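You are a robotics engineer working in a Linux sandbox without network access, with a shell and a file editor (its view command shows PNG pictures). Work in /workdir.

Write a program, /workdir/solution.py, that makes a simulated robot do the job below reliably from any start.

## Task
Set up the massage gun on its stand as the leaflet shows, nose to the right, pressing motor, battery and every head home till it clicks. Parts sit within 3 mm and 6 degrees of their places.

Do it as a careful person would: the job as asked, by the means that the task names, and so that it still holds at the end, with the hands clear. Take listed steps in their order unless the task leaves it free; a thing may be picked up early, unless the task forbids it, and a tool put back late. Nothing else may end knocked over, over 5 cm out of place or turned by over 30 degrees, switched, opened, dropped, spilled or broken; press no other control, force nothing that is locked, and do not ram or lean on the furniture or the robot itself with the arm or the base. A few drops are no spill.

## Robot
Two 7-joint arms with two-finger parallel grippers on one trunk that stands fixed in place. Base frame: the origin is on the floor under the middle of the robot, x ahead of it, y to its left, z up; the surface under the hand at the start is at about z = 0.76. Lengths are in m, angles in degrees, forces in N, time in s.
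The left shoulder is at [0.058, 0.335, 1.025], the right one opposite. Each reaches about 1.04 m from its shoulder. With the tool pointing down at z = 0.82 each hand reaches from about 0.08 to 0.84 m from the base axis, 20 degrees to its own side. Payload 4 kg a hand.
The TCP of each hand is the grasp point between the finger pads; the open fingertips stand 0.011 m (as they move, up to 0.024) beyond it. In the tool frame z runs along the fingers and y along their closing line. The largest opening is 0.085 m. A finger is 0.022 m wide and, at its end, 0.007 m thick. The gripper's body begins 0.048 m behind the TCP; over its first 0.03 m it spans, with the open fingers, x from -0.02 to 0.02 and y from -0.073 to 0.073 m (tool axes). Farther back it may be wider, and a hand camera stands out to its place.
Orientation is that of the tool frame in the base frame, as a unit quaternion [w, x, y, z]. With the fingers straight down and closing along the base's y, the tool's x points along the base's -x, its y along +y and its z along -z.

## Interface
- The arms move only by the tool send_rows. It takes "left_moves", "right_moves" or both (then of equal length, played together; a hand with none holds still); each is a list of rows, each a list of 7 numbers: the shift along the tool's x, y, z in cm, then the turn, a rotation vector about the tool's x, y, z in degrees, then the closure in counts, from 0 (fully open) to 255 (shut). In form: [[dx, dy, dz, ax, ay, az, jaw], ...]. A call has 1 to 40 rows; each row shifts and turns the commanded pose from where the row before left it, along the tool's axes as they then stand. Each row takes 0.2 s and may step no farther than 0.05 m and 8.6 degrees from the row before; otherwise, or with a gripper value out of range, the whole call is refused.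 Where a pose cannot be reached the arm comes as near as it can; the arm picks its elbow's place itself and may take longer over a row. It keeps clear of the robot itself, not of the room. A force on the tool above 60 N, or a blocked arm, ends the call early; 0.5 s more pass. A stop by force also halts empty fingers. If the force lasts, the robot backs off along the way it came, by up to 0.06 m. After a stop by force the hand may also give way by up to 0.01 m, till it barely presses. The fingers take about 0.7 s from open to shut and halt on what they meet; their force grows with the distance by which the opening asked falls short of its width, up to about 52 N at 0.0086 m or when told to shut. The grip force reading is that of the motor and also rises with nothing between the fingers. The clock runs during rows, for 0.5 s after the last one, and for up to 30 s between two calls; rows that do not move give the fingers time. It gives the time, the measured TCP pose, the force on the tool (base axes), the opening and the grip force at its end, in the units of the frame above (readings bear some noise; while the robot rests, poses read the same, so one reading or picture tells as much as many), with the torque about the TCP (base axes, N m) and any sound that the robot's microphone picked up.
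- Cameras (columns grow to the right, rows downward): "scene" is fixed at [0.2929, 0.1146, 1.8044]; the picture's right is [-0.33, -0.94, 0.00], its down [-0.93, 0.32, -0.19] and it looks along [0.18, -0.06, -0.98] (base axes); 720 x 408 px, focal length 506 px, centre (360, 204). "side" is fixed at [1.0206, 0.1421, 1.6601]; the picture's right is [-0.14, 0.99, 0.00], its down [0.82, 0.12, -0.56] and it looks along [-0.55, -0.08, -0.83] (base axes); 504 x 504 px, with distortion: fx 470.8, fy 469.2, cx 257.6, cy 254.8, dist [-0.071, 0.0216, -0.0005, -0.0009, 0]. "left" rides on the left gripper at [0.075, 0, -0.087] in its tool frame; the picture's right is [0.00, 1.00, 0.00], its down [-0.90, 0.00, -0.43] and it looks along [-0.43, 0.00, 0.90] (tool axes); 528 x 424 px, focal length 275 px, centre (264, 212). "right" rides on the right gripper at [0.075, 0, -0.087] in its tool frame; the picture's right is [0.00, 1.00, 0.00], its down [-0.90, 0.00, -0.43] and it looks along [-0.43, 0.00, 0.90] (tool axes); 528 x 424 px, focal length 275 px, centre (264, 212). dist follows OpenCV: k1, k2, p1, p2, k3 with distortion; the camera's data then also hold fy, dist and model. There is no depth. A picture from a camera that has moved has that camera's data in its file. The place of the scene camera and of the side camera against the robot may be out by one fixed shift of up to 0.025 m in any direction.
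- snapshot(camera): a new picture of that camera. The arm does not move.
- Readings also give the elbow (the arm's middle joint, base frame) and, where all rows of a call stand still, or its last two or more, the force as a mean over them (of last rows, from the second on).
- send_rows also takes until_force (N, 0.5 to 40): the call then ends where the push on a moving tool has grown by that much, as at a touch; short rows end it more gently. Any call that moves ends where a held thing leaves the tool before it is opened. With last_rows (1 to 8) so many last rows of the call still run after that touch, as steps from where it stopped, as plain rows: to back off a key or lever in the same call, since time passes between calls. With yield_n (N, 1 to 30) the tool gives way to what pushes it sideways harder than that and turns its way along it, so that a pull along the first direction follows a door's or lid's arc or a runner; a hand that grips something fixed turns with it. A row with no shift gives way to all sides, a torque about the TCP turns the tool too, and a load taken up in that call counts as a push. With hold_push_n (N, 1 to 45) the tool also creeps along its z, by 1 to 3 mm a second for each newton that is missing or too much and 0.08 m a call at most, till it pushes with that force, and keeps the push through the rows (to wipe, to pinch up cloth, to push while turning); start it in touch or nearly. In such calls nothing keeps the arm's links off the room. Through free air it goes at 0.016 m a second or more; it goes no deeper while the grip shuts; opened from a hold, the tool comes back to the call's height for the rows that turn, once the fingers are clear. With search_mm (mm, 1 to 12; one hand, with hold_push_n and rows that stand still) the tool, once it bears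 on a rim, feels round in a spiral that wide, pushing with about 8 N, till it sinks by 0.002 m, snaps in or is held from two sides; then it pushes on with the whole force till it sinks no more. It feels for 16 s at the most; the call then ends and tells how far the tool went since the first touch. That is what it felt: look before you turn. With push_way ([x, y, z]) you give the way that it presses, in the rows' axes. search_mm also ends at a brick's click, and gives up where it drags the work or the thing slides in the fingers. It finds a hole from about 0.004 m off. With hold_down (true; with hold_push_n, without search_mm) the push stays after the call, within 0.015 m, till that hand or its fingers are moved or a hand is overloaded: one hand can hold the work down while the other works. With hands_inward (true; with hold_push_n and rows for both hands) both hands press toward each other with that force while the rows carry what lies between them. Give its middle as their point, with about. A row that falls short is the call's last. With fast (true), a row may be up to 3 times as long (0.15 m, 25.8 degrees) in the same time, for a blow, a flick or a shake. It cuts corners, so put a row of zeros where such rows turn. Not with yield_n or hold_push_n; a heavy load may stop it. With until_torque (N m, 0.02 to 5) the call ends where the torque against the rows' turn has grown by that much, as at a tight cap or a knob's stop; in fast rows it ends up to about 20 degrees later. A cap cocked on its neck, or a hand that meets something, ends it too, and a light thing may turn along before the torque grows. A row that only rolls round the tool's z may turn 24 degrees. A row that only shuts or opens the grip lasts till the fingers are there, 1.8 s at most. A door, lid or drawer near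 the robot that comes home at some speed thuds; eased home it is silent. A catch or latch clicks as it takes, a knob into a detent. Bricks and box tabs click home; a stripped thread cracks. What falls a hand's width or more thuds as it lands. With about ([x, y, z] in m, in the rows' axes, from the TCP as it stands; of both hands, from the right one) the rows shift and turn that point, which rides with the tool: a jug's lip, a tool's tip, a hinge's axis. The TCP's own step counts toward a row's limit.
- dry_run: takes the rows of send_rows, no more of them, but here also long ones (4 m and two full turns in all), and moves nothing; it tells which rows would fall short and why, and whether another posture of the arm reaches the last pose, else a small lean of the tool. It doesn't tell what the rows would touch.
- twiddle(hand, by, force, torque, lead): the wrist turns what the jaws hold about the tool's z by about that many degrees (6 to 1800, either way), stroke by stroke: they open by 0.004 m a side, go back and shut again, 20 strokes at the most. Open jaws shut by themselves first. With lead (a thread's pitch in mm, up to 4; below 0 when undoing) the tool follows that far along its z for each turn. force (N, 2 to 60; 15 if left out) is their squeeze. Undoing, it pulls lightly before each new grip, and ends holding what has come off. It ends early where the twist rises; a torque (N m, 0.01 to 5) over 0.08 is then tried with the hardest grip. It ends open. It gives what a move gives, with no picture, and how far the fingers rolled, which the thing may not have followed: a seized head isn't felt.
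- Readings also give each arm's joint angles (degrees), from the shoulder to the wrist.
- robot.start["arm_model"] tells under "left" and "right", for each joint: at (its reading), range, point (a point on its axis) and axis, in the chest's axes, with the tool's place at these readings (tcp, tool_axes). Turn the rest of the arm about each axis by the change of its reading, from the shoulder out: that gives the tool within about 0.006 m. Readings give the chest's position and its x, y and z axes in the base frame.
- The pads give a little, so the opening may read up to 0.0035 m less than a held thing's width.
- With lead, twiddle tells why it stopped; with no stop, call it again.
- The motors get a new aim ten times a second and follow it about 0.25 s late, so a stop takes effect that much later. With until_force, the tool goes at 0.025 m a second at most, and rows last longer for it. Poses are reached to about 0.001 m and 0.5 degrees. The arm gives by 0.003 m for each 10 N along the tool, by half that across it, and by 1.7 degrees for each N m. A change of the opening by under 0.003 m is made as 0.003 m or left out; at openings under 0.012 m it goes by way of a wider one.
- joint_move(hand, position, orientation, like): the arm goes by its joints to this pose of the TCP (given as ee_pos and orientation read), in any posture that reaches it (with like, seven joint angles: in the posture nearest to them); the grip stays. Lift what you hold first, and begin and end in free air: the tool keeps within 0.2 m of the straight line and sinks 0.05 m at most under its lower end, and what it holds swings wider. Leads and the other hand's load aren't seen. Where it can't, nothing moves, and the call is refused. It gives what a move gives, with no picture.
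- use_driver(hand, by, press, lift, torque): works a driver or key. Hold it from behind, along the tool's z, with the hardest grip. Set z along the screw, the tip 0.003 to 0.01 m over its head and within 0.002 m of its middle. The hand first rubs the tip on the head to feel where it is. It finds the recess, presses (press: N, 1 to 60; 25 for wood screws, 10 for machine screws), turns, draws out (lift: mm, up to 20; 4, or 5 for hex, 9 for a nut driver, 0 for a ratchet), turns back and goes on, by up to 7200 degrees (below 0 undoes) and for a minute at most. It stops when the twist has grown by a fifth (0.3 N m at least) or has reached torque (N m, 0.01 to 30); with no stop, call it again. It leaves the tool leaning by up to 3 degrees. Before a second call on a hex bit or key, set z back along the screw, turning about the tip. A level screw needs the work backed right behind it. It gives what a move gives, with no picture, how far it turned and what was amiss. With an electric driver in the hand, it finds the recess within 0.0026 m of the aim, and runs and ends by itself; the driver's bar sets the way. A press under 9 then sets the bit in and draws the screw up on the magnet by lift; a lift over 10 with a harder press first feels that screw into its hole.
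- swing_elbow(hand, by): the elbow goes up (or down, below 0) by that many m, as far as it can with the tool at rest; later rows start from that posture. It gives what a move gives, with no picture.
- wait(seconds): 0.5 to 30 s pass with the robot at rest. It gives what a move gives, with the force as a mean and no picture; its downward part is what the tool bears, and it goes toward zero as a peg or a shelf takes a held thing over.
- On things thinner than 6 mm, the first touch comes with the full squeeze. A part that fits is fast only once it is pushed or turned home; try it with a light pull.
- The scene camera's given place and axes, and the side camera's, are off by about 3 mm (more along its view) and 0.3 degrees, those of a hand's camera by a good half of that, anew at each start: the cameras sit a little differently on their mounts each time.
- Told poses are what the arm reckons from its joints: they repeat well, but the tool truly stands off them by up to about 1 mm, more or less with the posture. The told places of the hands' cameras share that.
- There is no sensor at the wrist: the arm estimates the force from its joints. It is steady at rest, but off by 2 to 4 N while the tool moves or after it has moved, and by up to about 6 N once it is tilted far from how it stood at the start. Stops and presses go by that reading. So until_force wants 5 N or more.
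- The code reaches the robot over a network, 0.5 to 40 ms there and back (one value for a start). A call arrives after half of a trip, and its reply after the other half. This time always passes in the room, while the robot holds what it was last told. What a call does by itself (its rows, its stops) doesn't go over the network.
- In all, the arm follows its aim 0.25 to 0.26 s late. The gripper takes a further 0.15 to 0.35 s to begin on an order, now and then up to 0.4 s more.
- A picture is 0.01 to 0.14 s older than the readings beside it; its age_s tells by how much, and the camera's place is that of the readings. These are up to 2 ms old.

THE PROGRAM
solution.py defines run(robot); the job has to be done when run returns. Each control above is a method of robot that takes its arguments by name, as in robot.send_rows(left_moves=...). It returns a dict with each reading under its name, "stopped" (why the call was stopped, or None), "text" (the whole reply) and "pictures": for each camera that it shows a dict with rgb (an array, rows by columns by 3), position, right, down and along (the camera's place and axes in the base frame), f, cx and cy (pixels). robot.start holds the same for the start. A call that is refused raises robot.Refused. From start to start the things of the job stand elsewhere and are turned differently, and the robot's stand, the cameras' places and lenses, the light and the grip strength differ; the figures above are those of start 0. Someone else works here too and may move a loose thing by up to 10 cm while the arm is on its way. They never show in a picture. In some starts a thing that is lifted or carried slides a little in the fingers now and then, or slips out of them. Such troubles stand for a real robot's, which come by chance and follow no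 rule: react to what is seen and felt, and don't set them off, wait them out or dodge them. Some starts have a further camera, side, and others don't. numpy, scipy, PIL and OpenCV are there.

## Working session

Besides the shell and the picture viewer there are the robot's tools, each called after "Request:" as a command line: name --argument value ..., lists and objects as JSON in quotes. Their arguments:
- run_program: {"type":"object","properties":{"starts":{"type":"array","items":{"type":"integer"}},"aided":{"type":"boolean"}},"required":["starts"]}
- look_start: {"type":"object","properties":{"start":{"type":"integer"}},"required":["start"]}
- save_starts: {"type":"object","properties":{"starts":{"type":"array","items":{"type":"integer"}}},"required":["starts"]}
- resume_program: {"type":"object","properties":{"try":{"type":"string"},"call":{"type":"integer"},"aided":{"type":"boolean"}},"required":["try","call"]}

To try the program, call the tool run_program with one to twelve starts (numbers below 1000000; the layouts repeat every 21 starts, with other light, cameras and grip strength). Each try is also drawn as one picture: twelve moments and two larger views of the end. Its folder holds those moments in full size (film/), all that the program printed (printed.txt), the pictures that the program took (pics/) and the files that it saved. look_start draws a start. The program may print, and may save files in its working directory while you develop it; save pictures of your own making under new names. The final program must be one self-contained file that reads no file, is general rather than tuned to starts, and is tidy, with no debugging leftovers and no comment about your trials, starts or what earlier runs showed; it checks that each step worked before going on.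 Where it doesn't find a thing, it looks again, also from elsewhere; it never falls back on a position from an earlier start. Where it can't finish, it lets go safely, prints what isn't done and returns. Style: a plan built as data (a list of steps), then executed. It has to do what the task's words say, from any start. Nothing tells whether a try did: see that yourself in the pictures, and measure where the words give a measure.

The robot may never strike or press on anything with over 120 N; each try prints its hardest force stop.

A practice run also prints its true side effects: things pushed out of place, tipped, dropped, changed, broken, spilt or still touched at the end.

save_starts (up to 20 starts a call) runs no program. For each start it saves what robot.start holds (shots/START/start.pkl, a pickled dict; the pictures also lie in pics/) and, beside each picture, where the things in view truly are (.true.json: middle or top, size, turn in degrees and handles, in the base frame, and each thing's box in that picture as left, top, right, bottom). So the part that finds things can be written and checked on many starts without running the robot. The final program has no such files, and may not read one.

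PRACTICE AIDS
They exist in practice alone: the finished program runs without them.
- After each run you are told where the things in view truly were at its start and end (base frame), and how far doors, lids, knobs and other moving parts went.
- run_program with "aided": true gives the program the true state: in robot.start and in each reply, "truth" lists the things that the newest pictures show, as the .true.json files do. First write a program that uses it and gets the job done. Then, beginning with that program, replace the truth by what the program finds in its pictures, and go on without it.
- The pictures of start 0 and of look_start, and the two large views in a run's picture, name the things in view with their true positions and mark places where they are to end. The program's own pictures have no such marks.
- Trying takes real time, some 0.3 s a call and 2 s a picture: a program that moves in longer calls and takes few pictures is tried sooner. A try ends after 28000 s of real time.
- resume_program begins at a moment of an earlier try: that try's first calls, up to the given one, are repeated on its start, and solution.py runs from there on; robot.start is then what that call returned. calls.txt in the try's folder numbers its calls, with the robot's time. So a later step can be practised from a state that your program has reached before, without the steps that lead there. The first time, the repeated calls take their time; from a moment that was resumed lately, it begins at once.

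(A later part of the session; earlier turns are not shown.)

```bash
cd /workdir; cat src/e_grasp.py; cat dev/wrap.py dev/trace.py dev/off.py
```

```text
# -------------------------------------------------------- choosing a grasp

BITES = {0.014: 0.0, 0.009: 0.12, 0.005: 0.35, 0.002: 0.7}
OPENINGS = {0.02: 0.0, 0.012: 0.25, 0.007: 0.7}
RELEASE = 0.005
BACK_OFF, SHORT_RUN_UP = 0.06, 0.035
EASY, HARD = 2.7, 5.0

Style = namedtuple("Style", "grips width cost firm")
Move = namedtuple("Move", "cost name side grip width opening run_up lift goal")


@functools.lru_cache(maxsize=None)
def styles(name):
    """The ways to hold a part. Each has the tool's pose in the part for every turn about its axis."""
    part = [Body(name, part_solids(name), np.eye(4))]
    found = []
    for spot in PARTS[name].holds:
        for tilt, bite in itertools.product(spot.tilts, BITES):
            grip = spot.pose @ turn(Y, 180 + tilt) @ shift((bite - fingertip(spot.width)) * Z)
            grips = np.array([turn(Z, angle) @ grip for angle in spot.spins])
            if hand_clearance(part, grips[:1], spot.width + 2 * MM, 0.005)[0] > 0.3 * MM:
                cost = spot.cost + BITES[bite] + 0.2 * (min(abs(tilt), 90) / 55) ** 2
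                found.append(Style(grips, spot.width, cost, spot.firm))
    return sorted(found, key=lambda style: style.cost)


def backed_off(tools, up, distance=BACK_OFF):
    """Tool poses drawn back between the fingers' own way and `up`, with no sideways shift."""
    closing = tools[..., :3, 1]
    way = up - closing * np.sum(up * closing, -1, keepdims=True) - tools[..., :3, 2]
    backed = tools.copy()
    backed[..., :3, 3] += distance * unit(way)
    return backed


def is_seated(part, bodies):
    """Whether a part reaches into a hole or over a peg, so that it only comes off along its axis."""
    return clearance(bodies, moved(part.pose, [0, 0, 0.002])[None], 0.005) < -0.005


def lift_for(part, bodies):
    """The shift that frees a part."""
    if is_seated(part, bodies):
        return BACK_OFF * part.pose[:3, 2]
    ways = np.array([Z] + [direction(azimuth, 65) for azimuth in range(0, 360, 45)])
    shares = np.array([0.012, 0.025, 0.04, 0.06])
    points = moved(part.pose, part.corners) + (ways[:, None] * shares[:, None])[:, :, None]
    room = np.minimum(clearance(bodies, points), 0.2 * shares).sum(1)
    return BACK_OFF * ways[np.argmax(room + 0.001 * ways[:, 2])]


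def tightness(room, least):
    return np.where(room < least, np.inf, 1.5 * np.maximum(0, 1 - room / 0.008) ** 2)


class Planner:
    """Finds the hand and the grasp by which a part gets from where it is to a goal."""

    def __init__(self, rig, part, without=(), besides=()):
        self.rig, self.part = rig, part
        self.bodies = rig.things((part.name, *without)) + list(besides)
        self.lift = lift_for(part, self.bodies)
        self.picks = {}

    def strains(self, *tool_stacks):
        """For each side: postures for the first poses, and the worst strain over all the nearby ones."""
        found = {}
        for side, arm in self.rig.arms.items():
            postures, strain = arm.postures(np.concatenate(tool_stacks))
            count = len(tool_stacks[0])
            found[side] = postures[:count], 0.5 * strain.reshape(len(tool_stacks), count, -1).max(0)
        return found

    def room(self, room, checks):
        """Brings each grip's room down to the least around the hand at (poses, opening) pairs."""
        room = np.array(room, float)
        for tools, width in checks:
            live = room > 0
            if live.any():
                room[live] = np.minimum(room[live], hand_clearance(self.bodies, tools[live], width, 0.01))
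        return room

    def first_sieve(self, tools, width):
        """Full room for the poses that the fingers fit into and that don't point up, none for the others."""
        fits = tools[:, 2, 2] < 0.2
        if fits.any():
            fits[fits] = clearance(self.bodies, moved(tools[fits], hand_model(round(width / MM))[1][::4]), MM) > 0
        return np.where(fits, 0.01, 0)

    def pick(self, index):
        """For one style: the openings and run-ups to come with, and each side's postures and costs."""
        if index not in self.picks:
            style = styles(self.part.name)[index]
            tools = self.part.pose @ style.grips
            above, lifted = backed_off(tools, Z), shift(self.lift) @ tools
            openings = np.minimum(style.width + np.array(list(OPENINGS)), WIDEST)
            shut = self.room(self.first_sieve(tools, style.width),
                             [(shift(share * self.lift) @ tools, style.width) for share in (0, 0.3, 0.6)])
            shut[self.room(0.01 * (shut > 0), [(lifted, style.width)]) < 0.004] = 0
            cramped = self.room(0.01 * (shut > 0), [(above, openings[0])]) < 0.004
            near = self.room(0.01 * (shut > 0) * cramped, [(backed_off(tools, Z, SHORT_RUN_UP), openings[1])])
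            shut[cramped & (near < 0.004)] = 0
            costs = np.array([cost + 0.8 * cramped + tightness(self.room(shut, [
                (backed_off(tools, Z, back), opening) for back in (0, 0.012, 0.03)]), 0.0008)
                for opening, cost in zip(openings, OPENINGS.values())])
            strains = self.strains(tools, above, lifted) if np.isfinite(costs).any() else {}
            self.picks[index] = (openings[costs.argmin(0)], np.where(cramped, SHORT_RUN_UP, BACK_OFF)), {
                side: (postures, strain + costs.min(0)[:, None] + 0.3 * self.rig.effort(side, postures))
                for side, (postures, strain) in strains.items() if np.isfinite(strain + costs.min(0)[:, None]).any()}
        return self.picks[index]

    def put(self, grips, width, goal, up, slack=0.0):
        """For each side, the postures and costs of setting the part down at the goal with some grips."""
        tools, width = shift(slack * up) @ goal @ grips, width - slack
        hover, away = shift(BACK_OFF * up) @ tools, backed_off(tools, up)
        loose = min(width + RELEASE, WIDEST)
        room = self.room(self.first_sieve(tools, width),
                         [(backed_off(tools, up, back), loose) for back in (0, 0.012, 0.03)]
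                         + [(shift(rise * up) @ tools, width) for rise in (0.012, 0.03)])
        room[self.room(0.01 * (room > 0), [(hover, width), (away, loose)]) < 0.005] = 0
        strains = self.strains(hover, tools, away) if room.max() > 0 else {}
        return {side: (postures, strain + tightness(room, 0.0003)[:, None])
                for side, (postures, strain) in strains.items()}

    def best(self, goal, up, sides=SIDES, avoid=(), firm=True):
        """The cheapest move to the goal, or to a pose that looks the same; None if there is none."""
        symmetry = PARTS[self.part.name].symmetry
        best = None
        for index, style in enumerate(styles(self.part.name)):
            if best and style.cost + 0.5 > best.cost:
                break
            (openings, run_ups), picks = self.pick(index)
            able = [side for side in sides if side in picks and (style.firm or not firm)]
            puts = self.put(style.grips, style.width, goal, up) if able else {}
            if not puts:
                continue
            count = len(style.grips)
            apart = (np.arange(count)[:, None] - np.arange(count)) * 360 / count
            mismatch = np.where(apart % symmetry == 0, 0, np.inf) if symmetry else np.zeros_like(apart)
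            tools = self.part.pose @ style.grips
            for tried in avoid:
                mismatch[np.abs(tools - tried)[:, :3, :3].max((1, 2)) < 0.1] += 0.7
            for side in able:
                (start, start_cost), (end, end_cost) = (
                    (postures[np.arange(count), costs.argmin(1)], costs.min(1))
                    for postures, costs in (picks[side], puts[side]))
                costs = (style.cost + start_cost[:, None] + end_cost + mismatch
                         + 0.5 * self.rig.effort(side, end, start[:, None]))
                i, j = np.unravel_index(costs.argmin(), costs.shape)
                if costs[i, j] < (best.cost if best else np.inf):
                    best = Move(costs[i, j], self.part.name, side, style.grips[i], style.width, openings[i],
                                run_ups[i], self.lift, goal @ style.grips[j] @ inverse(style.grips[i]))
        return best

    def setting(self, side, goal, up):
        """The handiest tool pose that sets the held part down at the goal or one alike; None if there is none."""
        grip = inverse(self.rig.loads[side].pose)
        grips = np.array([turn(Z, angle) @ grip for angle in range(0, 360, PARTS[self.part.name].symmetry or 15)])
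        puts = self.put(grips, self.rig.width(side), goal, up, slack=1.5 * MM)
        if not puts:
            return None
        postures, costs = puts[side]
        costs = (costs + 0.5 * self.rig.effort(side, postures)).min(1)
        return goal @ grips[costs.argmin()] if np.isfinite(costs.min()) else None

    def can_pick(self):
        return any(self.pick(index)[1] for index in range(len(styles(self.part.name))))

    def rests(self):
        """Poses in which the part can be left in the open, the handiest first."""
        name, board = self.part.name, self.rig.world["board"]
        floors = [body for body in self.bodies if body.name in ("board", "stand")]
        rim = np.array([0.04 * direction(azimuth, 0) for azimuth in range(0, 360, 45)])
        spots = []
        for u, v in itertools.product(range(-220, 500, 20), range(-60, 81, 20)):
            spot = ground(moved(board.pose, [u * MM, v * MM, 0.1]), floors)
            room = clearance(self.bodies[1:], spot + np.array([[[0, 0, 0.02]]]) + rim + 0.1 * Z * np.arange(2)[:, None, None],
                             0.06)
            level = all(abs(ground(spot + offset + 0.1 * Z, floors)[2] - spot[2]) < MM for offset in rim)
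            if level and spot[2] < board.pose[2, 3] + 0.02 and room.min() > 0:
                spots.append((np.linalg.norm(spot - self.part.centre()) - 6 * room.sum(), *spot))
        chosen = []
        for _, *spot in sorted(spots):
            if all(np.linalg.norm(np.subtract(spot, earlier)) > 0.1 for earlier in chosen):
                chosen.append(spot)
        upright = [np.eye(4)] if name in WELLS and self.part.pose[2, 2] > 0.9 else []
        lying = [turn(Z, heading + 90) @ PARTS[name].rests[0] for heading in (180, 225, 135, 270, 90)]
        for spot, attitude in itertools.product(chosen[:3], upright + lying):
            foot = [*moved(attitude, self.part.middle)[:2], moved(attitude, self.part.corners)[:, 2].min()]
            yield shift(np.subtract(spot, foot)) @ attitude

    def detour(self, sides, avoid):
        """The cheapest move to a rest in the open from which the part gets to its place."""
        best, feasible = None, 0
        for rest in self.rests() if self.can_pick() else []:
            first = self.best(rest, Z, SIDES, avoid, firm=False)
            if first is None or best and first.cost > best.cost:
                continue
            place = place_of(self.part.name, self.rig.world)
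            second = Planner(self.rig, self.part.at(rest)).best(place, place[:3, 2], sides) if sides else first
            feasible += second is not None
            cost = first.cost + (second.cost if second else 10)
            if best is None or cost < best.cost:
                best = first._replace(cost=cost)
            if feasible == 3 or second and second.cost < 1.2:
                break
        return best


def cheapest(moves):
    return min((move for move in moves if move), key=lambda move: move.cost, default=None)


def next_move(rig, name, sides, loose, avoid):
    """What to move next to get a part to its place, and whether that move takes it there.

    It is the part itself if need be by way of a rest in the open, or a loose one that is in the way.
    """
    part, place = rig.world[name], place_of(name, rig.world)

    def options(planner):
        direct = planner.best(place, place[:3, 2], sides, avoid)
        return direct, planner.detour(sides, avoid) if direct is None or direct.cost > EASY else None

    direct, detour = options(Planner(rig, part))
    move = cheapest([direct, detour and detour._replace(cost=detour.cost + 0.3)])
    if move is None or move.cost > HARD:
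        for blocker in (rig.world[other_name] for other_name in loose if other_name != name):
            if np.linalg.norm(blocker.centre() - part.centre()) < 0.13:
                freed = cheapest(options(Planner(rig, part, [blocker.name])))
                aside = freed and Planner(rig, blocker).detour((), avoid)
                move = cheapest([move, aside and aside._replace(cost=aside.cost + freed.cost)])
    return move, move is not None and move is direct


# ======================= development harness (never part of the final program)
import pickle,time,traceback
np.set_printoptions(precision=2,suppress=True,linewidth=200)
class Dev:
    log=[];T={};tag='';t0=time.time();rig=None;f=None;calls=0;worlds=[]
def note(*a):
    if Dev.f is None: Dev.f=open('notes.txt','w')
    print(f"[{Dev.calls} {Dev.rig.now['time_s'] if Dev.rig else 0:.0f}s]",*a,file=Dev.f,flush=True)
def lean(now): return {k:x for k,x in now.items() if k not in('pictures','truth','arm_model')}
class Spy:
    def __init__(s,robot):
        s.r=robot;s.Refused=robot.Refused;s.start=robot.start
        for t in robot.start.get('truth',[]) or []: Dev.T[t['name']]=t
    def __getattr__(s,k):
        fn=getattr(s.r,k)
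        def f(**a):
            Dev.calls+=1
            r=fn(**a)
            for t in r.get('truth',[]) or []: Dev.T[t['name']]=t
            if k=='snapshot':
                p=r['pictures'][a['camera']]
                Dev.log.append(dict(tag=Dev.tag,call=Dev.calls,side=a['camera'],pic={x:y for x,y in p.items() if x!='rgb'},now=lean(Dev.rig.now),truth=dict(Dev.T),
                    world={n:b.pose for n,b in Dev.rig.world.items()},loads={h:(b.name,b.pose) for h,b in Dev.rig.loads.items()}))
            else:
                stop=r.get('stopped') or ''
                if 'as much as was asked' in stop: stop='touch' if a.get('until_force') and not getattr(Dev.rig.call,'__name__','')=='c' else ''
                said=[l[:200] for l in r['text'].split('\n') if 'heard' in l and 'snap' not in l or 'reach' in l or 'search' in l or 'felt' in l]
                if stop or said: note('   *',k,a.get('until_force',''),stop[:150],*said)
            return r
        return f
_init=Rig.__init__
def _spy_init(self,robot):
    _init(self,Spy(robot));Dev.rig=self
Rig.__init__=_spy_init
def keep_world(tag):
    Dev.worlds.append(dict(tag=tag,call=Dev.calls,world={n:b.pose for n,b in Dev.rig.world.items()},heaps={n:b.corners for n,b in Dev.rig.world.items() if n.startswith('heap')},now=lean(Dev.rig.now),truth=dict(Dev.T),lenses={h:(l.mount,l.gains) for h,l in Dev.rig.lenses.items()}))
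def dump():
    pickle.dump(dict(log=Dev.log,worlds=Dev.worlds,truth=Dev.T,start={k:x for k,x in Dev.rig.robot.start.items() if k not in('truth','pictures')}),open('log.pkl','wb'))
TN={'battery':'spare battery','handle':'gun handle','motor':'gun motor','stand':'gun stand','board':'drying board','box':'A-marked box','leaflet':'massage gun leaflet',**{n:n+' head' for n in list(HEADS)+['ball']}}
def err(b):
    t=Dev.T.get(TN.get(b.name))
    return '' if t is None else f"err{(b.centre()-t['centre'])*1000} tilt{angle_between(b.pose[:3,2],Z):.1f}/{t['tilt']}"
TN={'battery':'spare battery','handle':'gun handle','motor':'gun motor','stand':'gun stand','board':'drying board','box':'A-marked box','leaflet':'massage gun leaflet',**{n:n+' head' for n in list(HEADS)+['ball']}}
def v1(v,k=1000): return '['+' '.join(f'{x*k:.1f}' for x in v)+']'
def err(b):
    t=Dev.T.get(TN.get(b.name))
    c=moved(b.pose,[0.014,0,0.033]) if b.name=='motor' else b.centre()
    return '' if t is None else f"err{v1(c-t['centre'])} t{angle_between(b.pose[:3,2],Z):.0f}/{t['tilt']}"
def _trace(cls,name,show=None,tag=False):
    fn=getattr(cls,name) if cls else globals()[name]
    def w(*a,**k):
        if tag: Dev.tag=name+' '+' '.join(x for x in a if isinstance(x,str))
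        r=fn(*a,**k)
        if show:
            try:
                text=show(r,*a,**k)
                if text is not None: note(name,text)
            except Exception: note(traceback.format_exc())
        return r
    setattr(cls,name,w) if cls else globals().__setitem__(name,w)
_ti=Trouble.__init__
def _t(self,*a): _ti(self,*a);note('!!',*a)
Trouble.__init__=_t
def _move(r,rig,name,*a):
    m,d=r
    if m is None: return 'NONE'
    g=m.grip;c=g[:3,3]+g[:3,2]*fingertip(m.width)
    return f"{m.name} {'direct' if d else 'DETOUR'} {m.side[0]}{m.cost:.1f} p{angle_between(-g[:3,2],Z):.0f} z{c[2]*1000:.0f} w{m.width*1000:.0f}+{(m.opening-m.width)*1000:.0f}"
def _dv(pose,goal,part): return '%.1fmm %.1fdeg'%tuple(np.multiply(deviation(pose,goal,part),[1000,1]))
_trace(None,'next_move',_move)
_trace(None,'locate',lambda r,p,*a,**k:f"{p.name} q{r.quality:.2f} {err(r.body)}" if r else p.name+' none')
_trace(Eyes,'survey',lambda r,e:keep_world('survey'),True)
_trace(Eyes,'inspect',None,True)
_trace(Eyes,'follow_stand',lambda r,e,g:f"{_dv(e.world['stand'].pose,g,Body('motor',stand_solids()))} {angle_between(e.world['stand'].pose[:3,0],-Y):.1f} {err(e.world['stand'])} board {err(e.world['board'])}",True)
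_trace(Eyes,'measure',lambda r,e,side,views:f"{r[0].name} n{len(views)} host{r[1]:.2f} chg {_dv(r[0].pose,e.rig.load(side).pose,r[0])} off{v1(moved(inverse(place_of(r[0].name,e.world)),r[0].pose[:3,3]))} {deviation(r[0].pose,place_of(r[0].name,e.world),r[0])[1]:.1f}deg {err(r[0])}")
_trace(Job,'grasp',lambda r,j,m,v:f"{m.name} w{j.rig.width(m.side)*1000:.1f}/{m.width*1000:.0f} {err(j.world[m.name])}",True)
_trace(Job,'lay_down',lambda *a:'',True)
_trace(Job,'steady',lambda r,j,*a:f"{np.degrees(twist_of(r)[5]):.1f}deg",True)
_trace(Job,'insert',lambda r,j,s:keep_world('insert'),True)
_trace(Job,'install',lambda r,j,n:'DONE '+n)
def _felt(name):
    fn=getattr(Job,name)
    def p(j,side,home,up,*a):
        rig=j.rig;call=rig.call;log=[]
        def state(): 
            d=rig.tool(side)[:3,3]-home[:3,3];return f"{d@up*1000:.1f}/{np.linalg.norm(d-up*(d@up))*1000:.1f}/{np.degrees(np.linalg.norm(twist_of(inverse(home)@rig.tool(side))[3:])):.1f}"
        def c(control,**k):
            n=rig.clicks;r=call(control,**k);log.append(f"{k.get('until_force','FEEL')}:{state()}{' click' if rig.clicks>n else ''}{'' if r['stopped'] else ' nostop'}");return r
        rig.call=c;r=None
        try: r=fn(j,side,home,up,*a);return r
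        finally: del rig.call;note(name,rig.loads[side].name,' | '.join(log),r)
    setattr(Job,name,p)
_felt('enter');_felt('press')
_run=run
def run(robot):
    try: _run(robot)
    except Exception: note(traceback.format_exc());print('EXC')
    keep_world('end');dump()
# offline helpers: loads the modules, logs and draws overlays
import sys,pickle,glob,time;sys.path[:0]=['/workdir','/workdir/dev']
for _f in sorted(glob.glob('/workdir/src/[a-z]_*.py')): exec(compile(open(_f).read(),_f,'exec'))
np.set_printoptions(precision=2,suppress=True,linewidth=200)
TN={'battery':'spare battery','handle':'gun handle','motor':'gun motor','stand':'gun stand','board':'drying board','box':'A-marked box','leaflet':'massage gun leaflet',**{n:n+' head' for n in list(HEADS)+['ball']}}
def solids_of(n): return SCENERY[n][0] if n in SCENERY else part_solids(n)
def rundir(r):
    return r if '/' in str(r) else sorted(glob.glob(f'/workdir/runs/010_start{r}'))[-1] if isinstance(r,int) else '/workdir/runs/'+r
def load(r,calibrated=False):
    d=rundir(r);L=pickle.load(open(d+'/log.pkl','rb'))
    class R: start=L['start']
    rig=Rig(R);V=[]
    if calibrated:
        for h,(m,g) in L['worlds'][-1]['lenses'].items(): rig.lenses[h].mount,rig.lenses[h].gains=m,g
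    files=sorted((f for f in glob.glob(d+'/pics/*.png') if not f.split('/')[-1].startswith('000')),key=lambda f:int(f.split('/')[-1].split('_')[0]))
    assert len(files)==len(L['log']),(len(files),len(L['log']))
    for l,f in zip(L['log'],files):
        if l['side']=='scene': continue
        rig.now=l['now'];pic=dict(l['pic'],rgb=cv2.imread(f)[:,:,::-1])
        v=View(pic,rig.lenses[l['side']],rig.in_sight(l['side']));v.tag=l['tag'];v.side=l['side'];v.l=l;V.append(v)
    rig.now=L['start']
    return rig,V,L
def setworld(rig,w):
    rig.world.clear()
    for n,p in w['world'].items():
        if n.startswith('heap'):
            if 'heaps' in w: rig.world[n]=Body(n,[Solid(w['heaps'][n]*1000)],p)
        elif n in TN: rig.world[n]=Body(n,solids_of(n),p)
def err(b,T):
    t=T.get(TN.get(b.name))
    if t is None: return ''
    c=moved(b.pose,[0.003,0,0.033]) if b.name=='motor' else b.centre()
    return f"err{(c-t['centre'])*1000} tilt{angle_between(b.pose[:3,2],Z):.1f}/{t['tilt']}"
def draw(view,bodies,others=(),centre=None,half=70,zoom=4,reach=0.002,gam=0.7):
    c=view.project(bodies[0].centre() if centre is None else centre).round().astype(int)
    M=np.array([[zoom,0,(half-c[0])*zoom],[0,zoom,(half-c[1])*zoom]],float)
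    im=cv2.warpAffine((view.rgb[:,:,::-1]**gam*255).astype(np.uint8),M,(int(2*half*zoom),)*2,flags=cv2.INTER_CUBIC)
    for b in bodies:
        e=find_edges(b,view,[o for o in list(others)+list(bodies) if o is not b],reach)
        px=view.project(e.points)
        for p,n,o,w in zip(px,e.normals,e.offsets,e.weights):
            cv2.circle(im,tuple((M@[*p,1]).round().astype(int).tolist()),1,(255,0,255),-1)
            if w>0.15: cv2.circle(im,tuple((M@[*(p+n*o),1]).round().astype(int).tolist()),1,(0,255,0),-1)
    return im
def sheet(ims,cols,name='a'):
    ims=list(ims)+[np.zeros_like(ims[0])]*(-len(ims)%cols)
    cv2.imwrite(f'/workdir/v/{name}.png',np.vstack([np.hstack(ims[i:i+cols]) for i in range(0,len(ims),cols)]))
def yaw(P): return np.degrees(np.arctan2(P[1,0],P[0,0]))
class Kin:
    """kinematic stand-in: joint_move only"""
    class Refused(Exception): pass
    def __init__(s,rig,pic=None): s.rig=rig;s.moves=[];s.pic=pic
    def joint_move(s,hand,position,orientation,like):
        n=dict(s.rig.now);s.moves.append((hand,np.abs(np.array(like)-n[hand+'_joint angles']).max().round()))
        n.update({hand+'_joint angles':like,hand+'_ee_pos':position,hand+'_orientation':orientation,'stopped':None,'text':''});return n
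    def wait(s,seconds): return dict(s.rig.now,text='')
    def snapshot(s,camera):
        T=s.rig.tool(camera)@CAMERA_MOUNT
        return {'pictures':{camera:dict(rgb=np.zeros((424,528,3),np.uint8),f=275,cx=264,cy=212,position=T[:3,3],right=T[:3,0],down=T[:3,1],along=T[:3,2])}}
def at_view(rig,v,L):
    rig.now=v.l['now'];setworld(rig,dict(v.l,heaps=L['worlds'][0]['heaps']));rig.loads={h:Body(n,solids_of(n),p) for h,(n,p) in v.l['loads'].items()}
    rig.aims={h:rig.tool(h) for h in SIDES};v.robot_parts=rig.in_sight(v.side);rig.robot=Kin(rig)
def job_at(rig):
    j=Job.__new__(Job);j.rig=rig;j.world=rig.world;j.eyes=Eyes(rig);j.failed_grips=[];j.doubted={};return j
```

```bash
cd /workdir; cat src/f_eyes.py; sed -n '/^class Arm/,$p' src/b_models.py
```

```text
# ------------------------------------------------- keeping track of things

WIDE = (0.04, 0.025, 0.016)
LEVEL = leeway((15, 15, 0.3), (0.05, 0.05, 10))
# Each large thing's pieces, those that it is searched by, the height of its foot in mm and its likely headings.
SCENERY = {
    "stand": (stand_solids(), range(1, 12, 2), BOARD_HEIGHT, range(0, 360, 5)),
    "board": (board_solids(), [0], 0, range(-180, 0, 3)),
    "box": (box_solids(), [0, 1], 0, range(-90, 90, 6)),
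    "leaflet": (leaflet_solids(), [0], 0, range(-150, -30, 4)),
}
EASIEST_FIRST = ("flat", "bullet", "fork", "wedge", "thumb", "motor", "cushion", "handle", "battery", "ball")
# Where the left camera looks from, and at what, to see the whole table; the right one mirrors it.
OVERVIEWS = np.array([[(0.62, 0.1, 1.24), (0.66, 0.12, 0.78)], [(0.38, 0.2, 1.25), (0.68, 0.18, 0.78)],
                      [(0.6, 0.5, 1.22), (0.72, 0.25, 0.78)]])
UNSEEN = Body("unseen", [block((400, 740), (-900, 900), (0, 170)), block((740, 1300), (-900, 900), (0, 280))],
              shift(TABLE_Z * Z))
SIGHT_LINES = np.array([direction(a, e) for a in range(0, 360, 30) for e in (20, 35, 50, 65)] + [direction(0, 88)])
LITTER = Body("litter", [block((400, 1300), (-900, 900), (0, 45))], shift(TABLE_Z * Z))
HOST_GIVE = {"handle": leeway((0.6, 0.6, 0.3), (0.3, 0.3, 0.01)), "motor": leeway((1.5, 1.5, 0.5), (0.6, 0.6, 5))}
# How a part may slip between the pads, in the tool's axes: a little, and by the steps that are tried besides.
PINCHED, PINCHED_BALL = leeway((3, 0.5, 3), (2, 6, 2)), leeway((3, 0.5, 3), 6)
SLIPS = ([turn(Y, way * angle) for angle in (10, 20, 32, 46) for way in (1, -1)]
         + [shift(way * step * axis) for axis in (X, Z) for step in (0.006, 0.012) for way in (1, -1)])


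def apart(a, b):
    return np.linalg.norm(a.centre() - b.centre())


def play(part, pads):
    """The leeway of a part that is pinched between pads at a pose."""
    axes = part.pose[:3, :3].T @ pads[:3, :3]
    lever = np.cross(np.eye(3), moved(inverse(pads), part.centre())).T
    return np.block([[axes, axes @ lever], [np.zeros((3, 3)), axes]]) @ (PINCHED_BALL if part.name == "ball" else PINCHED)


class Eyes:
    """Keeps what the rig knows of the things up to date."""

    def __init__(self, rig):
        self.rig, self.world = rig, rig.world
        self.seated = []
        self.last_seen = {}

    def others(self, *names):
        return [body for name, body in self.world.items() if name not in names and body.solids[0].paint]

    def loose(self):
        return [name for name in PARTS if name in self.world and name not in self.seated]

    def update(self, body):
        """Takes a thing's new pose; what is seated on it goes along."""
        before, self.world[body.name] = self.world.get(body.name), body
        for rider in (self.world[name] for name in self.seated if SOCKETS[name][0] == body.name):
            self.update(rider.at(body.pose @ inverse(before.pose) @ rider.pose))

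    def forget(self, part):
        self.last_seen[part.name] = ground(part.centre(), self.others(part.name)) + 0.02 * Z
        self.world.pop(part.name, None)

    def close_view(self, points, sides, distance, hiding, earlier=(), lowest=30, **options):
        """A picture of some points from where the bodies hide least of them, unlike the earlier views."""
        target = (points.min(0) + points.max(0)) / 2
        eyes, costs = [], []
        for line in SIGHT_LINES[SIGHT_LINES[:, 2] > np.sin(np.radians(lowest))]:
            eye = target + distance * line
            lengths = np.linalg.norm(points - eye, axis=1)
            hidden = np.mean(first_hits(hiding, eye, unit(points - eye))[0] < lengths - 0.002)
            alike = sum(2 * max(0, 1 - angle_between(line, view.eye - target) / 60) for view in earlier)
            for stretch in (1, 1.3, 1.7):
                eyes.append(target + distance * stretch * line)
                costs.append(4 * hidden + alike + stretch - 1)
        return self.rig.look(sides, target, eyes, costs, **options)

    def close_views(self, body, count, sides=SIDES, distance=0.19, earlier=()):
        points = moved(body.pose, body.corners[::len(body.corners) // 40 + 1])
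        views = list(earlier)
        for _ in range(count):
            views.append(self.close_view(points, sides, distance, self.others(body.name), views, keep_clear=[LITTER]))
        return views

    def overviews(self, scatter):
        """Pictures of the whole table, taken from well above whatever may stand on it."""
        views = []
        for side, mirror in zip(SIDES, ([1, 1, 1], [1, -1, 1])):
            for eye, target in OVERVIEWS * mirror:
                offsets = self.rig.random.normal(0, scatter, 3) + np.r_[[0 * Z], 0.05 * np.eye(3), -0.05 * np.eye(3)]
                views.append(self.rig.look([side], target, eye + offsets, np.sign(np.arange(len(offsets))), [UNSEEN]))
        return views

    def find_large(self, name, views):
        solids, marks, foot, headings = SCENERY[name]
        known = [self.world[earlier] for earlier in itertools.takewhile(name.__ne__, SCENERY) if earlier in self.world]
        guesses = search(views, Body(name, solids), [solids[i] for i in marks], TABLE_Z + foot * MM, headings, known)
        return best_fit([(guess, LEVEL) for guess in guesses], views, known, (WIDE, FINE[:4]))

    def find_part(self, name, views, near=None):
        found = locate(self.world.get(name) or Body(name, part_solids(name)), views, self.others(name), near)
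        if found and found.quality > 0:
            self.world[name] = found.body

    def survey(self):
        """Finds everything on the table, and learns from the stand's rings how the cameras sit."""
        views = []
        if not self.world:
            self.world["unseen"] = UNSEEN
        for scatter in (0, 0.03, 0.05):
            views += self.overviews(scatter)
            stand = self.find_large("stand", views)
            if stand and stand.quality > LIKELY:
                break
        else:
            raise Trouble("the stand is nowhere to be seen")
        self.world.pop("unseen", None)
        self.update(stand.body)
        balance(views, stand.body)
        for name in list(SCENERY)[1:]:
            found = self.find_large(name, views)
            if found:
                self.world[name] = found.body
        self.world.update({heap.name: heap for heap in heaps(views, self.world["board"])})
        held = [load.name for load in self.rig.loads.values()]
        for name in EASIEST_FIRST:
            if name not in self.seated + held:
                self.find_part(name, views)
        for side in SIDES:
            views += self.close_views(self.world["stand"], 2, [side], 0.25)
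        self.update(fit([(self.world["stand"], LEVEL)], views, self.others("stand"), FINE, calibrate=True)[0].body)
        self.update(fit([(self.world["board"], LEVEL)], views, self.others("board"), FINE)[0].body)

    def search_near(self, name):
        if name in self.last_seen:
            area = Body(name, [block((-80, 80), (-80, 80), (0, 20))], shift(self.last_seen[name]))
            self.find_part(name, self.close_views(area, 3, distance=0.34), self.last_seen[name])

    def search_everywhere(self, name):
        self.find_part(name, self.overviews(0.03))

    def inspect(self, name):
        """Measures a loose part from close by, searching ever more widely if it isn't where it was."""
        for find, enough in ((None, LIKELY), (self.search_near, LIKELY / 2), (self.search_everywhere, LIKELY / 2)):
            if find:
                find(name)
            for _ in range(2):
                guess = self.world.get(name)
                if guess is None:
                    break
                views = self.close_views(guess, 2)
                found = locate(guess, views, self.others(name), guess.centre())
                if found is None or found.quality < enough:
                    self.forget(guess)
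                    break
                self.world[name] = found.body
                if apart(found.body, guess) < 0.03:
                    self.check_neighbours(found.body, views)
                    return views
        raise Trouble(f"the {name} is nowhere to be seen")

    def check_neighbours(self, part, views):
        for neighbour in [self.world[name] for name in self.loose() if name != part.name]:
            if apart(neighbour, part) < 0.12:
                found = locate(neighbour, views, self.others(neighbour.name), neighbour.centre())
                if found and found.quality > FAIR:
                    self.update(found.body)

    def follow_stand(self, guess):
        """Measures the stand and the board after the stand was pushed to about some pose."""
        self.update(self.world["stand"].at(guess))
        views = self.close_views(self.world["stand"], 3, distance=0.27)
        guesses = [(self.world["stand"].at(guess @ turn(Z, angle)), LEVEL) for angle in (0, 10, -10)]
        found = best_fit(guesses, views, self.others("stand"), (WIDE[1:], FINE))
        if found.quality < FAIR:
            return self.survey()
        self.update(found.body)
        self.update(fit([(self.world["board"], LEVEL)], views, self.others("board"), FINE)[0].body)

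    def measure(self, side, views):
        """Fits a held part together with what takes it; gives the part and how well its host was seen."""
        part, host = self.rig.load(side), SOCKETS[self.rig.loads[side].name][0]
        pads = self.rig.tool(side) @ shift((fingertip(self.rig.width(side)) - 0.008) * Z)
        guesses = [part.at(pads @ slip @ inverse(pads) @ part.pose) for slip in [np.eye(4), *SLIPS]]
        fits = [fit([(guess, play(guess, pads))], views, self.others(), FINE[1:-1])[0] for guess in guesses]
        part = max([fits[0]._replace(evidence=fits[0].evidence + 6), *fits[1:]], key=lambda found: found.evidence).body
        for names in dict.fromkeys([("stand",), tuple(dict.fromkeys(["stand", host]))]):
            guesses = [(self.world[name], HOST_GIVE.get(name, STEADY)) for name in names]
            held, *hosts = fit([(part, play(part, pads)), *guesses], views, self.others(*names), FINE[1:])
            for found in hosts:
                self.update(found.body)
        return held.body, hosts[-1].quality
class Arm:
    """The kinematics of one arm; postures are joint angles in radians."""

    def __init__(self, model, chest):
        self.rest = np.radians(model["at"])
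        self.limits = np.radians(model["range"])
        self.pivots = np.array(model["point"]) + chest
        self.axes = unit(model["axis"])
        self.tool = pose_of(Rotation.from_matrix(np.transpose(model["tool_axes"])).as_matrix(),
                            np.array(model["tcp"]) + chest)
        tools, pivots, axes = self.forward(np.zeros((1, 7)))
        self.signs = np.sign(axes[0].sum(1))
        self.upright = tools[0, :3, :3]
        self.shoulder = pivots[0, 1]
        self.upper, self.fore = np.linalg.norm(pivots[0, [3, 5]] - pivots[0, [1, 3]], axis=1)

    def forward(self, postures):
        """Tool poses, and each joint's pivot and axis, for a stack of postures."""
        pose = np.tile(np.eye(4), (len(postures), 1, 1))
        pivots, axes = [], []
        for i in range(7):
            pivots.append(pose[:, :3, :3] @ self.pivots[i] + pose[:, :3, 3])
            axes.append(pose[:, :3, :3] @ self.axes[i])
            joint = np.tile(np.eye(4), (len(postures), 1, 1))
            joint[:, :3, :3] = spin(self.axes[i], postures[:, i] - self.rest[i])
            joint[:, :3, 3] = self.pivots[i] - joint[:, :3, :3] @ self.pivots[i]
            pose = pose @ joint
        return pose @ self.tool, np.stack(pivots, 1), np.stack(axes, 1)

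    def postures(self, tools):
        """Rough postures for a stack of tool poses, by elbow place and flip, and their strain."""
        swivels = np.radians(np.arange(-75, 76, 15))
        span = tools[:, :3, 3] - WRIST_TO_TCP * tools[:, :3, 2] - self.shoulder
        length = np.linalg.norm(span, axis=1)[:, None, None]
        along = span[:, None] / length
        across = unit(np.cross(along, Z) + 1e-9)
        outward = np.cos(swivels)[:, None] * np.cross(across, along) + np.sin(swivels)[:, None] * across
        cosine = np.clip((length ** 2 + self.upper ** 2 - self.fore ** 2) / (2 * length * self.upper), -1, 1)
        upper = cosine * along + np.sqrt(1 - cosine ** 2) * outward
        a1, a2 = np.arctan2(upper[..., 1], upper[..., 0]), np.arccos(np.clip(upper[..., 2], -1, 1))
        rotation = spin(Z, a1) @ spin(Y, a2)
        fore = np.einsum("nkij,nki->nkj", rotation, unit(span[:, None] - self.upper * upper))
        a3, a4 = np.arctan2(fore[..., 1], fore[..., 0]), np.arccos(np.clip(fore[..., 2], -1, 1))
        rotation = rotation @ spin(Z, a3) @ spin(Y, a4)
        wrist = rotation.swapaxes(-1, -2) @ (tools[:, :3, :3] @ self.upright.T)[:, None]
        angles = np.stack([a1, a2, a3, a4, np.arctan2(wrist[..., 1, 2], wrist[..., 0, 2]),
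                           np.arccos(np.clip(wrist[..., 2, 2], -1, 1)),
                           np.arctan2(wrist[..., 2, 1], -wrist[..., 2, 0])], axis=-1)
        flipped = angles * [1, 1, 1, 1, 1, -1, 1] + np.pi * np.array([0, 0, 0, 0, 1, 0, 1])
        postures = (np.concatenate([angles, flipped], axis=1) * self.signs + np.pi) % (2 * np.pi) - np.pi
        room = np.degrees(np.minimum(postures - self.limits[:, 0], self.limits[:, 1] - postures))
        room[..., 3] -= 8
        strain = (np.maximum(0, 1 - room / 30) ** 2).sum(-1) * 2 + 0.4 * np.tile(swivels, 2) ** 2
        strain += np.maximum(0, 1 - np.abs(np.degrees(postures[..., 5])) / 20)
        return postures, np.where(room.min(-1) > 6, strain, np.inf)

    def solve(self, tool, posture):
        """The posture near the given one that reaches a tool pose exactly, or None."""
        for _ in range(30):
            reached, pivots, axes = (v[0] for v in self.forward(posture[None]))
            error = np.r_[tool[:3, 3] - reached[:3, 3], 0.3 * twist_of(tool @ inverse(reached))[3:]]
            if np.linalg.norm(error) < 1e-4:
                return posture
            jacobian = np.vstack([np.cross(axes, reached[:3, 3] - pivots).T, 0.3 * axes.T])
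            step = jacobian.T @ np.linalg.solve(jacobian @ jacobian.T + 1e-5 * np.eye(6), error)
            posture = np.clip(posture + step * min(1, 0.25 / np.abs(step).max()),
                              self.limits[:, 0] + 0.04, self.limits[:, 1] - 0.04)
        return None

    def bones(self, postures):
        """Points along the middle of the upper arm and the forearm."""
        pivots = self.forward(postures)[1]
        share = np.linspace(0, 1, 9)[:, None]
        return np.concatenate([pivots[:, [a]] * (1 - share) + pivots[:, [b]] * share
                               for a, b in ((1, 3), (3, 5))], axis=1)[:, 3:]

    def links(self, posture):
        """The upper arm and the forearm as bodies."""
        pivots = self.forward(posture[None])[1][0]
        links = []
        for start, end in ((pivots[1], pivots[3]), (pivots[3], pivots[5])):
            length = np.linalg.norm(end - start) / MM
            tube = lathe([(35, -55), (60, -25), (60, length + 25), (35, length + 55)], sides=8)
            links.append(Body("arm", [tube], frame(end - start, Y + 0.01 * X, start)))
        return links
```

```bash
cd /workdir; grep -v "refused" runs/013_start0/notes.txt | sed -n '/DONE motor/,$p' | cut -c1-220 | head -50; grep refused runs/013_start0/notes.txt | head -3; cat runs/013_start0/calls.txt | grep -n -i "refus" | head -3; tail -5 runs/013_start0/calls.txt | cut -c1-400
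```

```text
[144 268s] install DONE motor
[151 279s] locate ball q0.75 err[1.8 0.4 -1.1] t0/0
[151 279s] locate wedge q0.74 err[1.4 0.2 -0.9] t0/0
[151 279s] locate thumb q0.58 err[1.3 -0.1 -0.5] t0/0
[151 279s] locate cushion q0.83 err[1.1 0.1 -2.8] t0/0
[151 279s] next_move ball direct r0.9 p45 z43 w46+20
[162 300s] grasp ball w44.3/46 err[0.6 -0.0 -1.1] t1/0
[175 323s] measure ball n2 host0.42 chg 1.6mm 1.8deg off[-1.1 2.7 60.9] 1.7deg err[0.5 -0.2 -0.8] t92/91
[182 333s] grasp motor w51.6/52 err[0.3 -10.9 -0.9] t0/0
[183 334s] steady 0.4deg
[188 338s] measure ball n2 host0.55 chg 0.8mm 3.5deg off[2.9 -1.2 25.9] 3.6deg err[0.4 -0.1 -1.1] t87/89
[190 343s] enter ball 9:3.2/1.2/0.5 True
[192 349s] press ball 20:-0.3/4.8/0.8 | 30:-4.7/10.1/1.8 False
[198 360s] !! the ball hasn't gone home
[204 366s] locate ball q0.51 err[1.1 -1.8 4.4] t113/93
[204 366s] next_move ball direct r0.3 p15 z39 w46+20
[213 372s] locate ball q0.55 err[0.0 -1.7 4.5] t113/93
[213 372s] next_move ball direct r0.4 p15 z39 w46+20
[224 388s] locate ball q0.17 err[0.6 -0.7 4.2] t109/93
[224 388s] next_move ball direct r0.2 p15 z39 w46+20
[233 407s] grasp ball w45.6/46 err[0.4 -0.7 3.8] t108/93
[242 419s] measure ball n2 host-0.15 chg 2.7mm 5.3deg off[-6.8 -0.7 61.8] 6.1deg err[0.8 -0.5 -2.0] t96/102
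[242 419s] !! the motor isn't where it was
[261 457s] locate flat q0.47 err[-1.2 -2.2 4.4] t74/75
[261 457s] locate bullet q0.50 err[0.2 -0.6 -0.7] t0/0
[261 457s] locate fork q0.07 err[-0.8 -0.1 2.1] t101/100
[261 457s] locate wedge q0.77 err[0.9 0.0 0.1] t0/0
[261 457s] locate thumb q0.78 err[2.0 -0.2 -0.0] t0/0
[261 457s] locate cushion q0.84 err[1.7 -0.1 -1.9] t0/0
[282 510s]    * send_rows 6 touch
[286 518s] lay_down 
[296 536s] locate fork q0.53 err[-0.2 -0.1 -0.4] t100/100
[296 536s] locate flat q0.62 err[-0.2 0.3 -0.4] t75/75
[296 536s] locate bullet q0.76 err[-0.1 -0.5 -0.4] t1/0
[296 536s] next_move fork DETOUR r5.2 p90 z35 w71+15
[304 560s] grasp fork w70.5/71 err[-0.2 -0.0 -0.3] t100/100
[312 571s]    * send_rows 6 touch
[316 580s] lay_down 
[322 588s] locate fork q0.51 err[0.2 -0.2 -0.4] t100/100
[322 588s] next_move fork direct r2.2 p60 z41 w36+20
[329 603s] grasp fork w35.9/36 err[0.0 -0.2 -0.3] t100/100
[354 634s]    * send_rows 6 touch
[358 644s] lay_down 
[364 653s] locate wedge q0.80 err[-0.0 -0.0 -1.6] t0/0
[364 653s] locate thumb q0.77 err[1.1 -0.5 -0.4] t0/0
[364 653s] locate cushion q0.74 err[1.1 -0.3 -2.3] t0/0
[364 653s] next_move wedge direct l0.3 p15 z34 w34+20
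[371 666s] grasp wedge w34.0/34 err[-0.7 1.1 -1.6] t0/1
[382 681s] measure wedge n2 host0.69 chg 3.5mm 1.9deg off[0.8 0.9 56.6] 1.9deg err[0.6 0.2 -1.2] t2/2
[387 686s] measure wedge n2 host0.66 chg 0.5mm 1.0deg off[0.6 0.1 26.9] 0.6deg err[0.1 0.1 -0.9] t1/0
[207 368s] !! joint_move was refused: it found no way there; nothing moved
[217 379s] !! joint_move was refused: it found no way there; nothing moved
[277 500s] !! joint_move was refused: it found no way there; nothing moved
710 1210.0 s send_rows
711 1213.1 s send_rows
712 1215.6 s joint_move
713 1219.1 s joint_move
714 1222.0 s joint_move
```

```bash
cd /workdir; for s in 1 3 5 8 10 11 13; do echo == $s; grep -v "refused" runs/013_start$s/notes.txt | sed -n '/DONE motor/,$p' | grep -E "ball|steady|grasp motor|\*|!!" | cut -c1-170 | head -14; done
```

```text
== 1
[190 331s] locate ball q0.73 err[0.2 -0.9 0.3] t0/0
[190 331s] next_move ball direct r0.7 p45 z43 w46+20
[200 348s] grasp ball w44.4/46 err[0.6 -0.9 0.6] t0/0
[212 369s] measure ball n2 host0.49 chg 0.7mm 0.7deg off[0.6 -0.5 60.8] 1.1deg err[-0.1 -0.5 0.2] t91/90
[220 387s] grasp motor w51.7/52 err[0.5 -11.1 0.7] t0/0
[221 388s] steady 0.3deg
[226 392s] measure ball n2 host0.40 chg 0.6mm 1.7deg off[1.1 0.2 26.2] 1.6deg err[-0.2 -0.4 0.8] t88/89
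[228 396s] enter ball 9:3.8/1.0/0.1 True
[230 403s] press ball 20:-1.2/5.2/0.5 | 30:-5.3/9.7/1.2 False
[236 414s] !! the ball hasn't gone home
[242 420s] locate ball q0.23 err[-0.1 -0.2 0.1] t92/93
[242 420s] next_move ball direct r0.2 p0 z39 w46+20
[250 432s] grasp ball w44.0/46 err[-0.3 -0.0 0.5] t92/93
[259 446s] measure ball n2 host0.37 chg 0.8mm 4.5deg off[4.1 -5.2 61.1] 5.0deg err[-0.2 -1.1 -0.2] t85/90
== 3
[180 328s] locate ball q0.63 err[-0.3 -0.2 -0.9] t0/0
[180 328s] next_move ball direct r0.4 p30 z41 w46+20
[187 341s] grasp ball w44.8/46 err[-1.4 0.6 -0.8] t0/0
[200 363s] measure ball n2 host0.54 chg 0.6mm 2.3deg off[-0.6 0.5 60.7] 2.6deg err[-0.5 0.4 -0.2] t92/90
[208 378s] grasp motor w51.6/52 err[-0.5 -11.1 -0.3] t0/0
[209 379s] steady 0.8deg
[214 383s] measure ball n2 host0.13 chg 1.1mm 0.8deg off[-0.5 1.1 25.1] 0.6deg err[-0.6 1.3 -0.0] t91/88
[217 387s]    * send_rows  stopped in row 1 (right hand): it sank and bears again, or is held from two sides; the commanded pose is now the measured one
[217 395s] enter ball 9:14.4/0.5/0.4 | FEEL:-0.5/5.6/1.5 True
[219 402s] press ball 20:-8.4/9.3/1.6 | 30:-10.5/10.8/2.2 False
[225 414s] !! the ball hasn't gone home
[232 422s] locate ball q0.44 err[2.2 0.1 1.9] t102/91
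[232 422s] next_move ball direct r0.3 p15 z39 w46+20
[239 435s] grasp ball w44.0/46 err[1.5 0.2 2.4] t102/90
== 5
[178 334s] locate ball q0.66 err[0.2 -0.1 -0.9] t0/0
[178 334s] next_move ball direct r1.1 p45 z43 w46+20
[188 354s] grasp ball w44.4/46 err[0.6 -0.2 -0.9] t0/0
[201 378s] measure ball n2 host0.54 chg 1.5mm 2.5deg off[-2.4 -0.6 61.9] 2.3deg err[0.2 0.2 0.3] t92/90
[209 398s] grasp motor w51.7/52 err[-0.9 -11.7 -0.3] t0/0
[210 399s] steady -0.4deg
[215 403s] measure ball n2 host0.13 chg 0.6mm 2.5deg off[0.4 0.3 26.8] 2.6deg err[1.2 0.8 0.7] t90/87
[217 408s] enter ball 9:3.8/2.6/0.4 True
[219 415s] press ball 20:-3.8/5.6/0.6 | 30:-9.8/8.6/1.6 click True
[225 425s] install DONE ball
[299 566s] !! the fingers missed the wedge
[316 591s] !! the fingers missed the wedge
[333 619s] !! the fingers missed the wedge
[357 658s] !! the fingers missed the wedge
== 8
== 10
== 11
[250 492s] locate ball q0.59 err[-1.3 -0.7 0.5] t0/0
[250 492s] next_move ball direct r0.5 p30 z41 w46+20
[257 507s] grasp ball w45.2/46 err[-1.1 -1.3 0.5] t0/0
[270 528s] measure ball n2 host0.47 chg 1.4mm 1.2deg off[0.3 -1.3 60.2] 1.4deg err[-0.5 -0.3 -0.0] t91/90
[277 540s] grasp motor w51.6/52 err[-2.5 -10.7 0.0] t0/0
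[278 541s] steady -0.0deg
[283 545s] measure ball n2 host0.46 chg 0.2mm 0.8deg off[-0.3 0.0 27.8] 0.9deg err[-0.8 -0.4 1.0] t89/89
[285 549s] enter ball 9:11.3/1.3/0.2 True
[287 556s] press ball 20:-1.1/3.6/0.3 | 30:-5.1/7.5/1.0 False
[293 568s] !! the ball hasn't gone home
[300 577s] locate ball q0.20 err[-0.5 0.4 0.5] t94/93
[300 577s] next_move ball direct r0.2 p0 z39 w46+20
[307 590s] grasp ball w45.2/46 err[-0.4 0.6 0.4] t94/93
[316 604s] measure ball n2 host0.29 chg 1.2mm 1.1deg off[0.6 10.5 61.2] 3.4deg err[-0.7 -1.2 0.1] t90/90
== 13
[160 285s] locate ball q0.65 err[-1.3 1.1 0.8] t0/0
[160 285s] next_move ball direct r0.5 p30 z41 w46+20
[168 300s] grasp ball w44.8/46 err[-1.1 2.4 0.7] t0/0
[181 320s] measure ball n2 host0.48 chg 0.8mm 0.6deg off[0.4 -0.7 59.8] 0.6deg err[0.3 0.2 0.2] t90/90
[190 341s] grasp motor w51.5/52 err[-0.7 -9.2 -0.2] t0/0
[191 342s] steady -0.2deg
[196 346s] measure ball n2 host0.39 chg 6.1mm 25.3deg off[-20.9 6.5 32.1] 25.6deg err[1.7 -0.3 6.8] t114/90
[196 346s] !! the ball has slid in the fingers
[208 361s] measure ball n2 host0.39 chg 2.6mm 5.1deg off[1.0 -6.7 59.6] 5.2deg err[-0.8 2.0 6.5] t90/65
[215 372s] grasp motor w51.5/52 err[-0.7 -7.8 0.9] t0/0
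[216 373s] steady -0.3deg
[221 377s] measure ball n2 host0.35 chg 1.4mm 1.0deg off[1.2 0.1 25.9] 1.0deg err[-0.6 2.0 6.4] t89/65
[223 382s] enter ball 9:-1.0/0.0/0.3 True
[225 389s] press ball 20:-5.3/4.3/1.1 | 30:-9.5/8.2/2.2 False
```

```bash
cd /workdir; ls runs/013_start0/ runs/013_start0/film; ls runs/013_start0/pics | sed -n 30,60p | tr '\n' ' '; sed -n '/^PARTS/,/^def place_of/p' src/b_models.py | head -90
```

```text
runs/013_start0/:
calls.txt
film
film.png
log.pkl
notes.txt
pics
printed.txt
solution.py

runs/013_start0/film:
00_0s.png
01_36s.png
02_96s.png
03_141s.png
04_197s.png
05_280s.png
06_432s.png
07_596s.png
08_777s.png
09_908s.png
10_1061s.png
11_1222s.png
046_right.png 051_right.json 051_right.png 056_right.json 056_right.png 071_right.json 071_right.png 075_left.json 075_left.png 078_right.json 078_right.png 080_left.json 080_left.png 091_right.json 091_right.png 098_left.json 098_left.png 105_left.json 105_left.png 117_left.json 117_left.png 121_right.json 121_right.png 124_left.json 124_left.png 126_right.json 126_right.png 136_left.json 136_left.png 140_left.json 140_left.png PARTS = {
    "battery": Kind("teal", (0, 0, 61), 0, [turn(X, 90)],
                    [hold(56, ANY_WAY, 37.8), hold(44, ANY_WAY, 37.8), hold(30, ANY_WAY, 37.8),
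                     hold(14, ANY_WAY, 37.8, 0.4), *by_faces(0, 71.6, 0.6)]),
    "handle": Kind("silver", (0, 0, 121), 0, [turn(X, 90)],
                   [hold(96, ANY_WAY, 41.6), hold(75, ANY_WAY, 41.6), hold(40, ANY_WAY, 41.6, 0.3)]),
    "motor": Kind("silver", (5, 0, 45), 360, [turn(X, 102), turn(X, -102)],
                  [hold(40, THIN_WAY, 52, abs(roll) / 80, roll) for roll in (0, 15, -15, 30, -30, 60, -60, 90, -90)]),
    "ball": Kind("black", (0, 0, 53), 0, [turn(X, 73)], [hold(53, ANY_WAY, 45.6), *NECK]),
    "flat": Kind("blue", (0, 0, 44), 0, [turn(X, 75)],
                 [hold(48, ANY_WAY, 37.8), *NECK, *by_faces(0, 55.8, 0.6), *by_faces(35.6, 55.8, 1.2, off_axis=15.5)]),
    "bullet": Kind("red", (0, 0, 44), 0, [turn(X, 92)],
                   [hold(46, ANY_WAY, 22), hold(40, ANY_WAY, 24, 0.2), hold(52, ANY_WAY, 22, 0.3),
                    *NECK, *by_faces(0, 73.8, 0.9)]),
    "fork": Kind("green", (0, 0, 42), 180, [turn(X, 100), turn(X, 76)],
                 [hold(50, WIDE_WAY, 35.6), hold(42, WIDE_WAY, 35.6, 0.1), hold(60, WIDE_WAY, 35, 0.2),
                  hold(46, THIN_WAY, 17.6, 0.4), *NECK, *by_faces(0, 70.6, 1.0, THIN_WAY, (0, 15, -15))]),
    "wedge": Kind("yellow", (0, 0, 44), 180, [turn(X, 103)],
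                  [hold(48, WIDE_WAY, 34), hold(56, WIDE_WAY, 34, 0.1), hold(31, THIN_WAY, 24, 0.6), *NECK]),
    "thumb": Kind("orange", (0, 0, 44), 180, [turn(X, 93)],
                  [hold(50, WIDE_WAY, 28), hold(50, THIN_WAY, 21.3), *NECK, *by_faces(0, 68, 0.9)]),
    "cushion": Kind("white", (0, 0, 48), 0, [turn(X, 90)], [hold(47, ANY_WAY, 36), *NECK, *by_faces(0, 61, 0.6)]),
}
# What each part goes into or onto, and how deep in mm.
SOCKETS = {"battery": ("stand", 26), "handle": ("stand", 26), "motor": ("handle", 12), "ball": ("motor", 18),
           **{name: ("stand", 18) for name in HEADS}}


def place_of(name, world):
```

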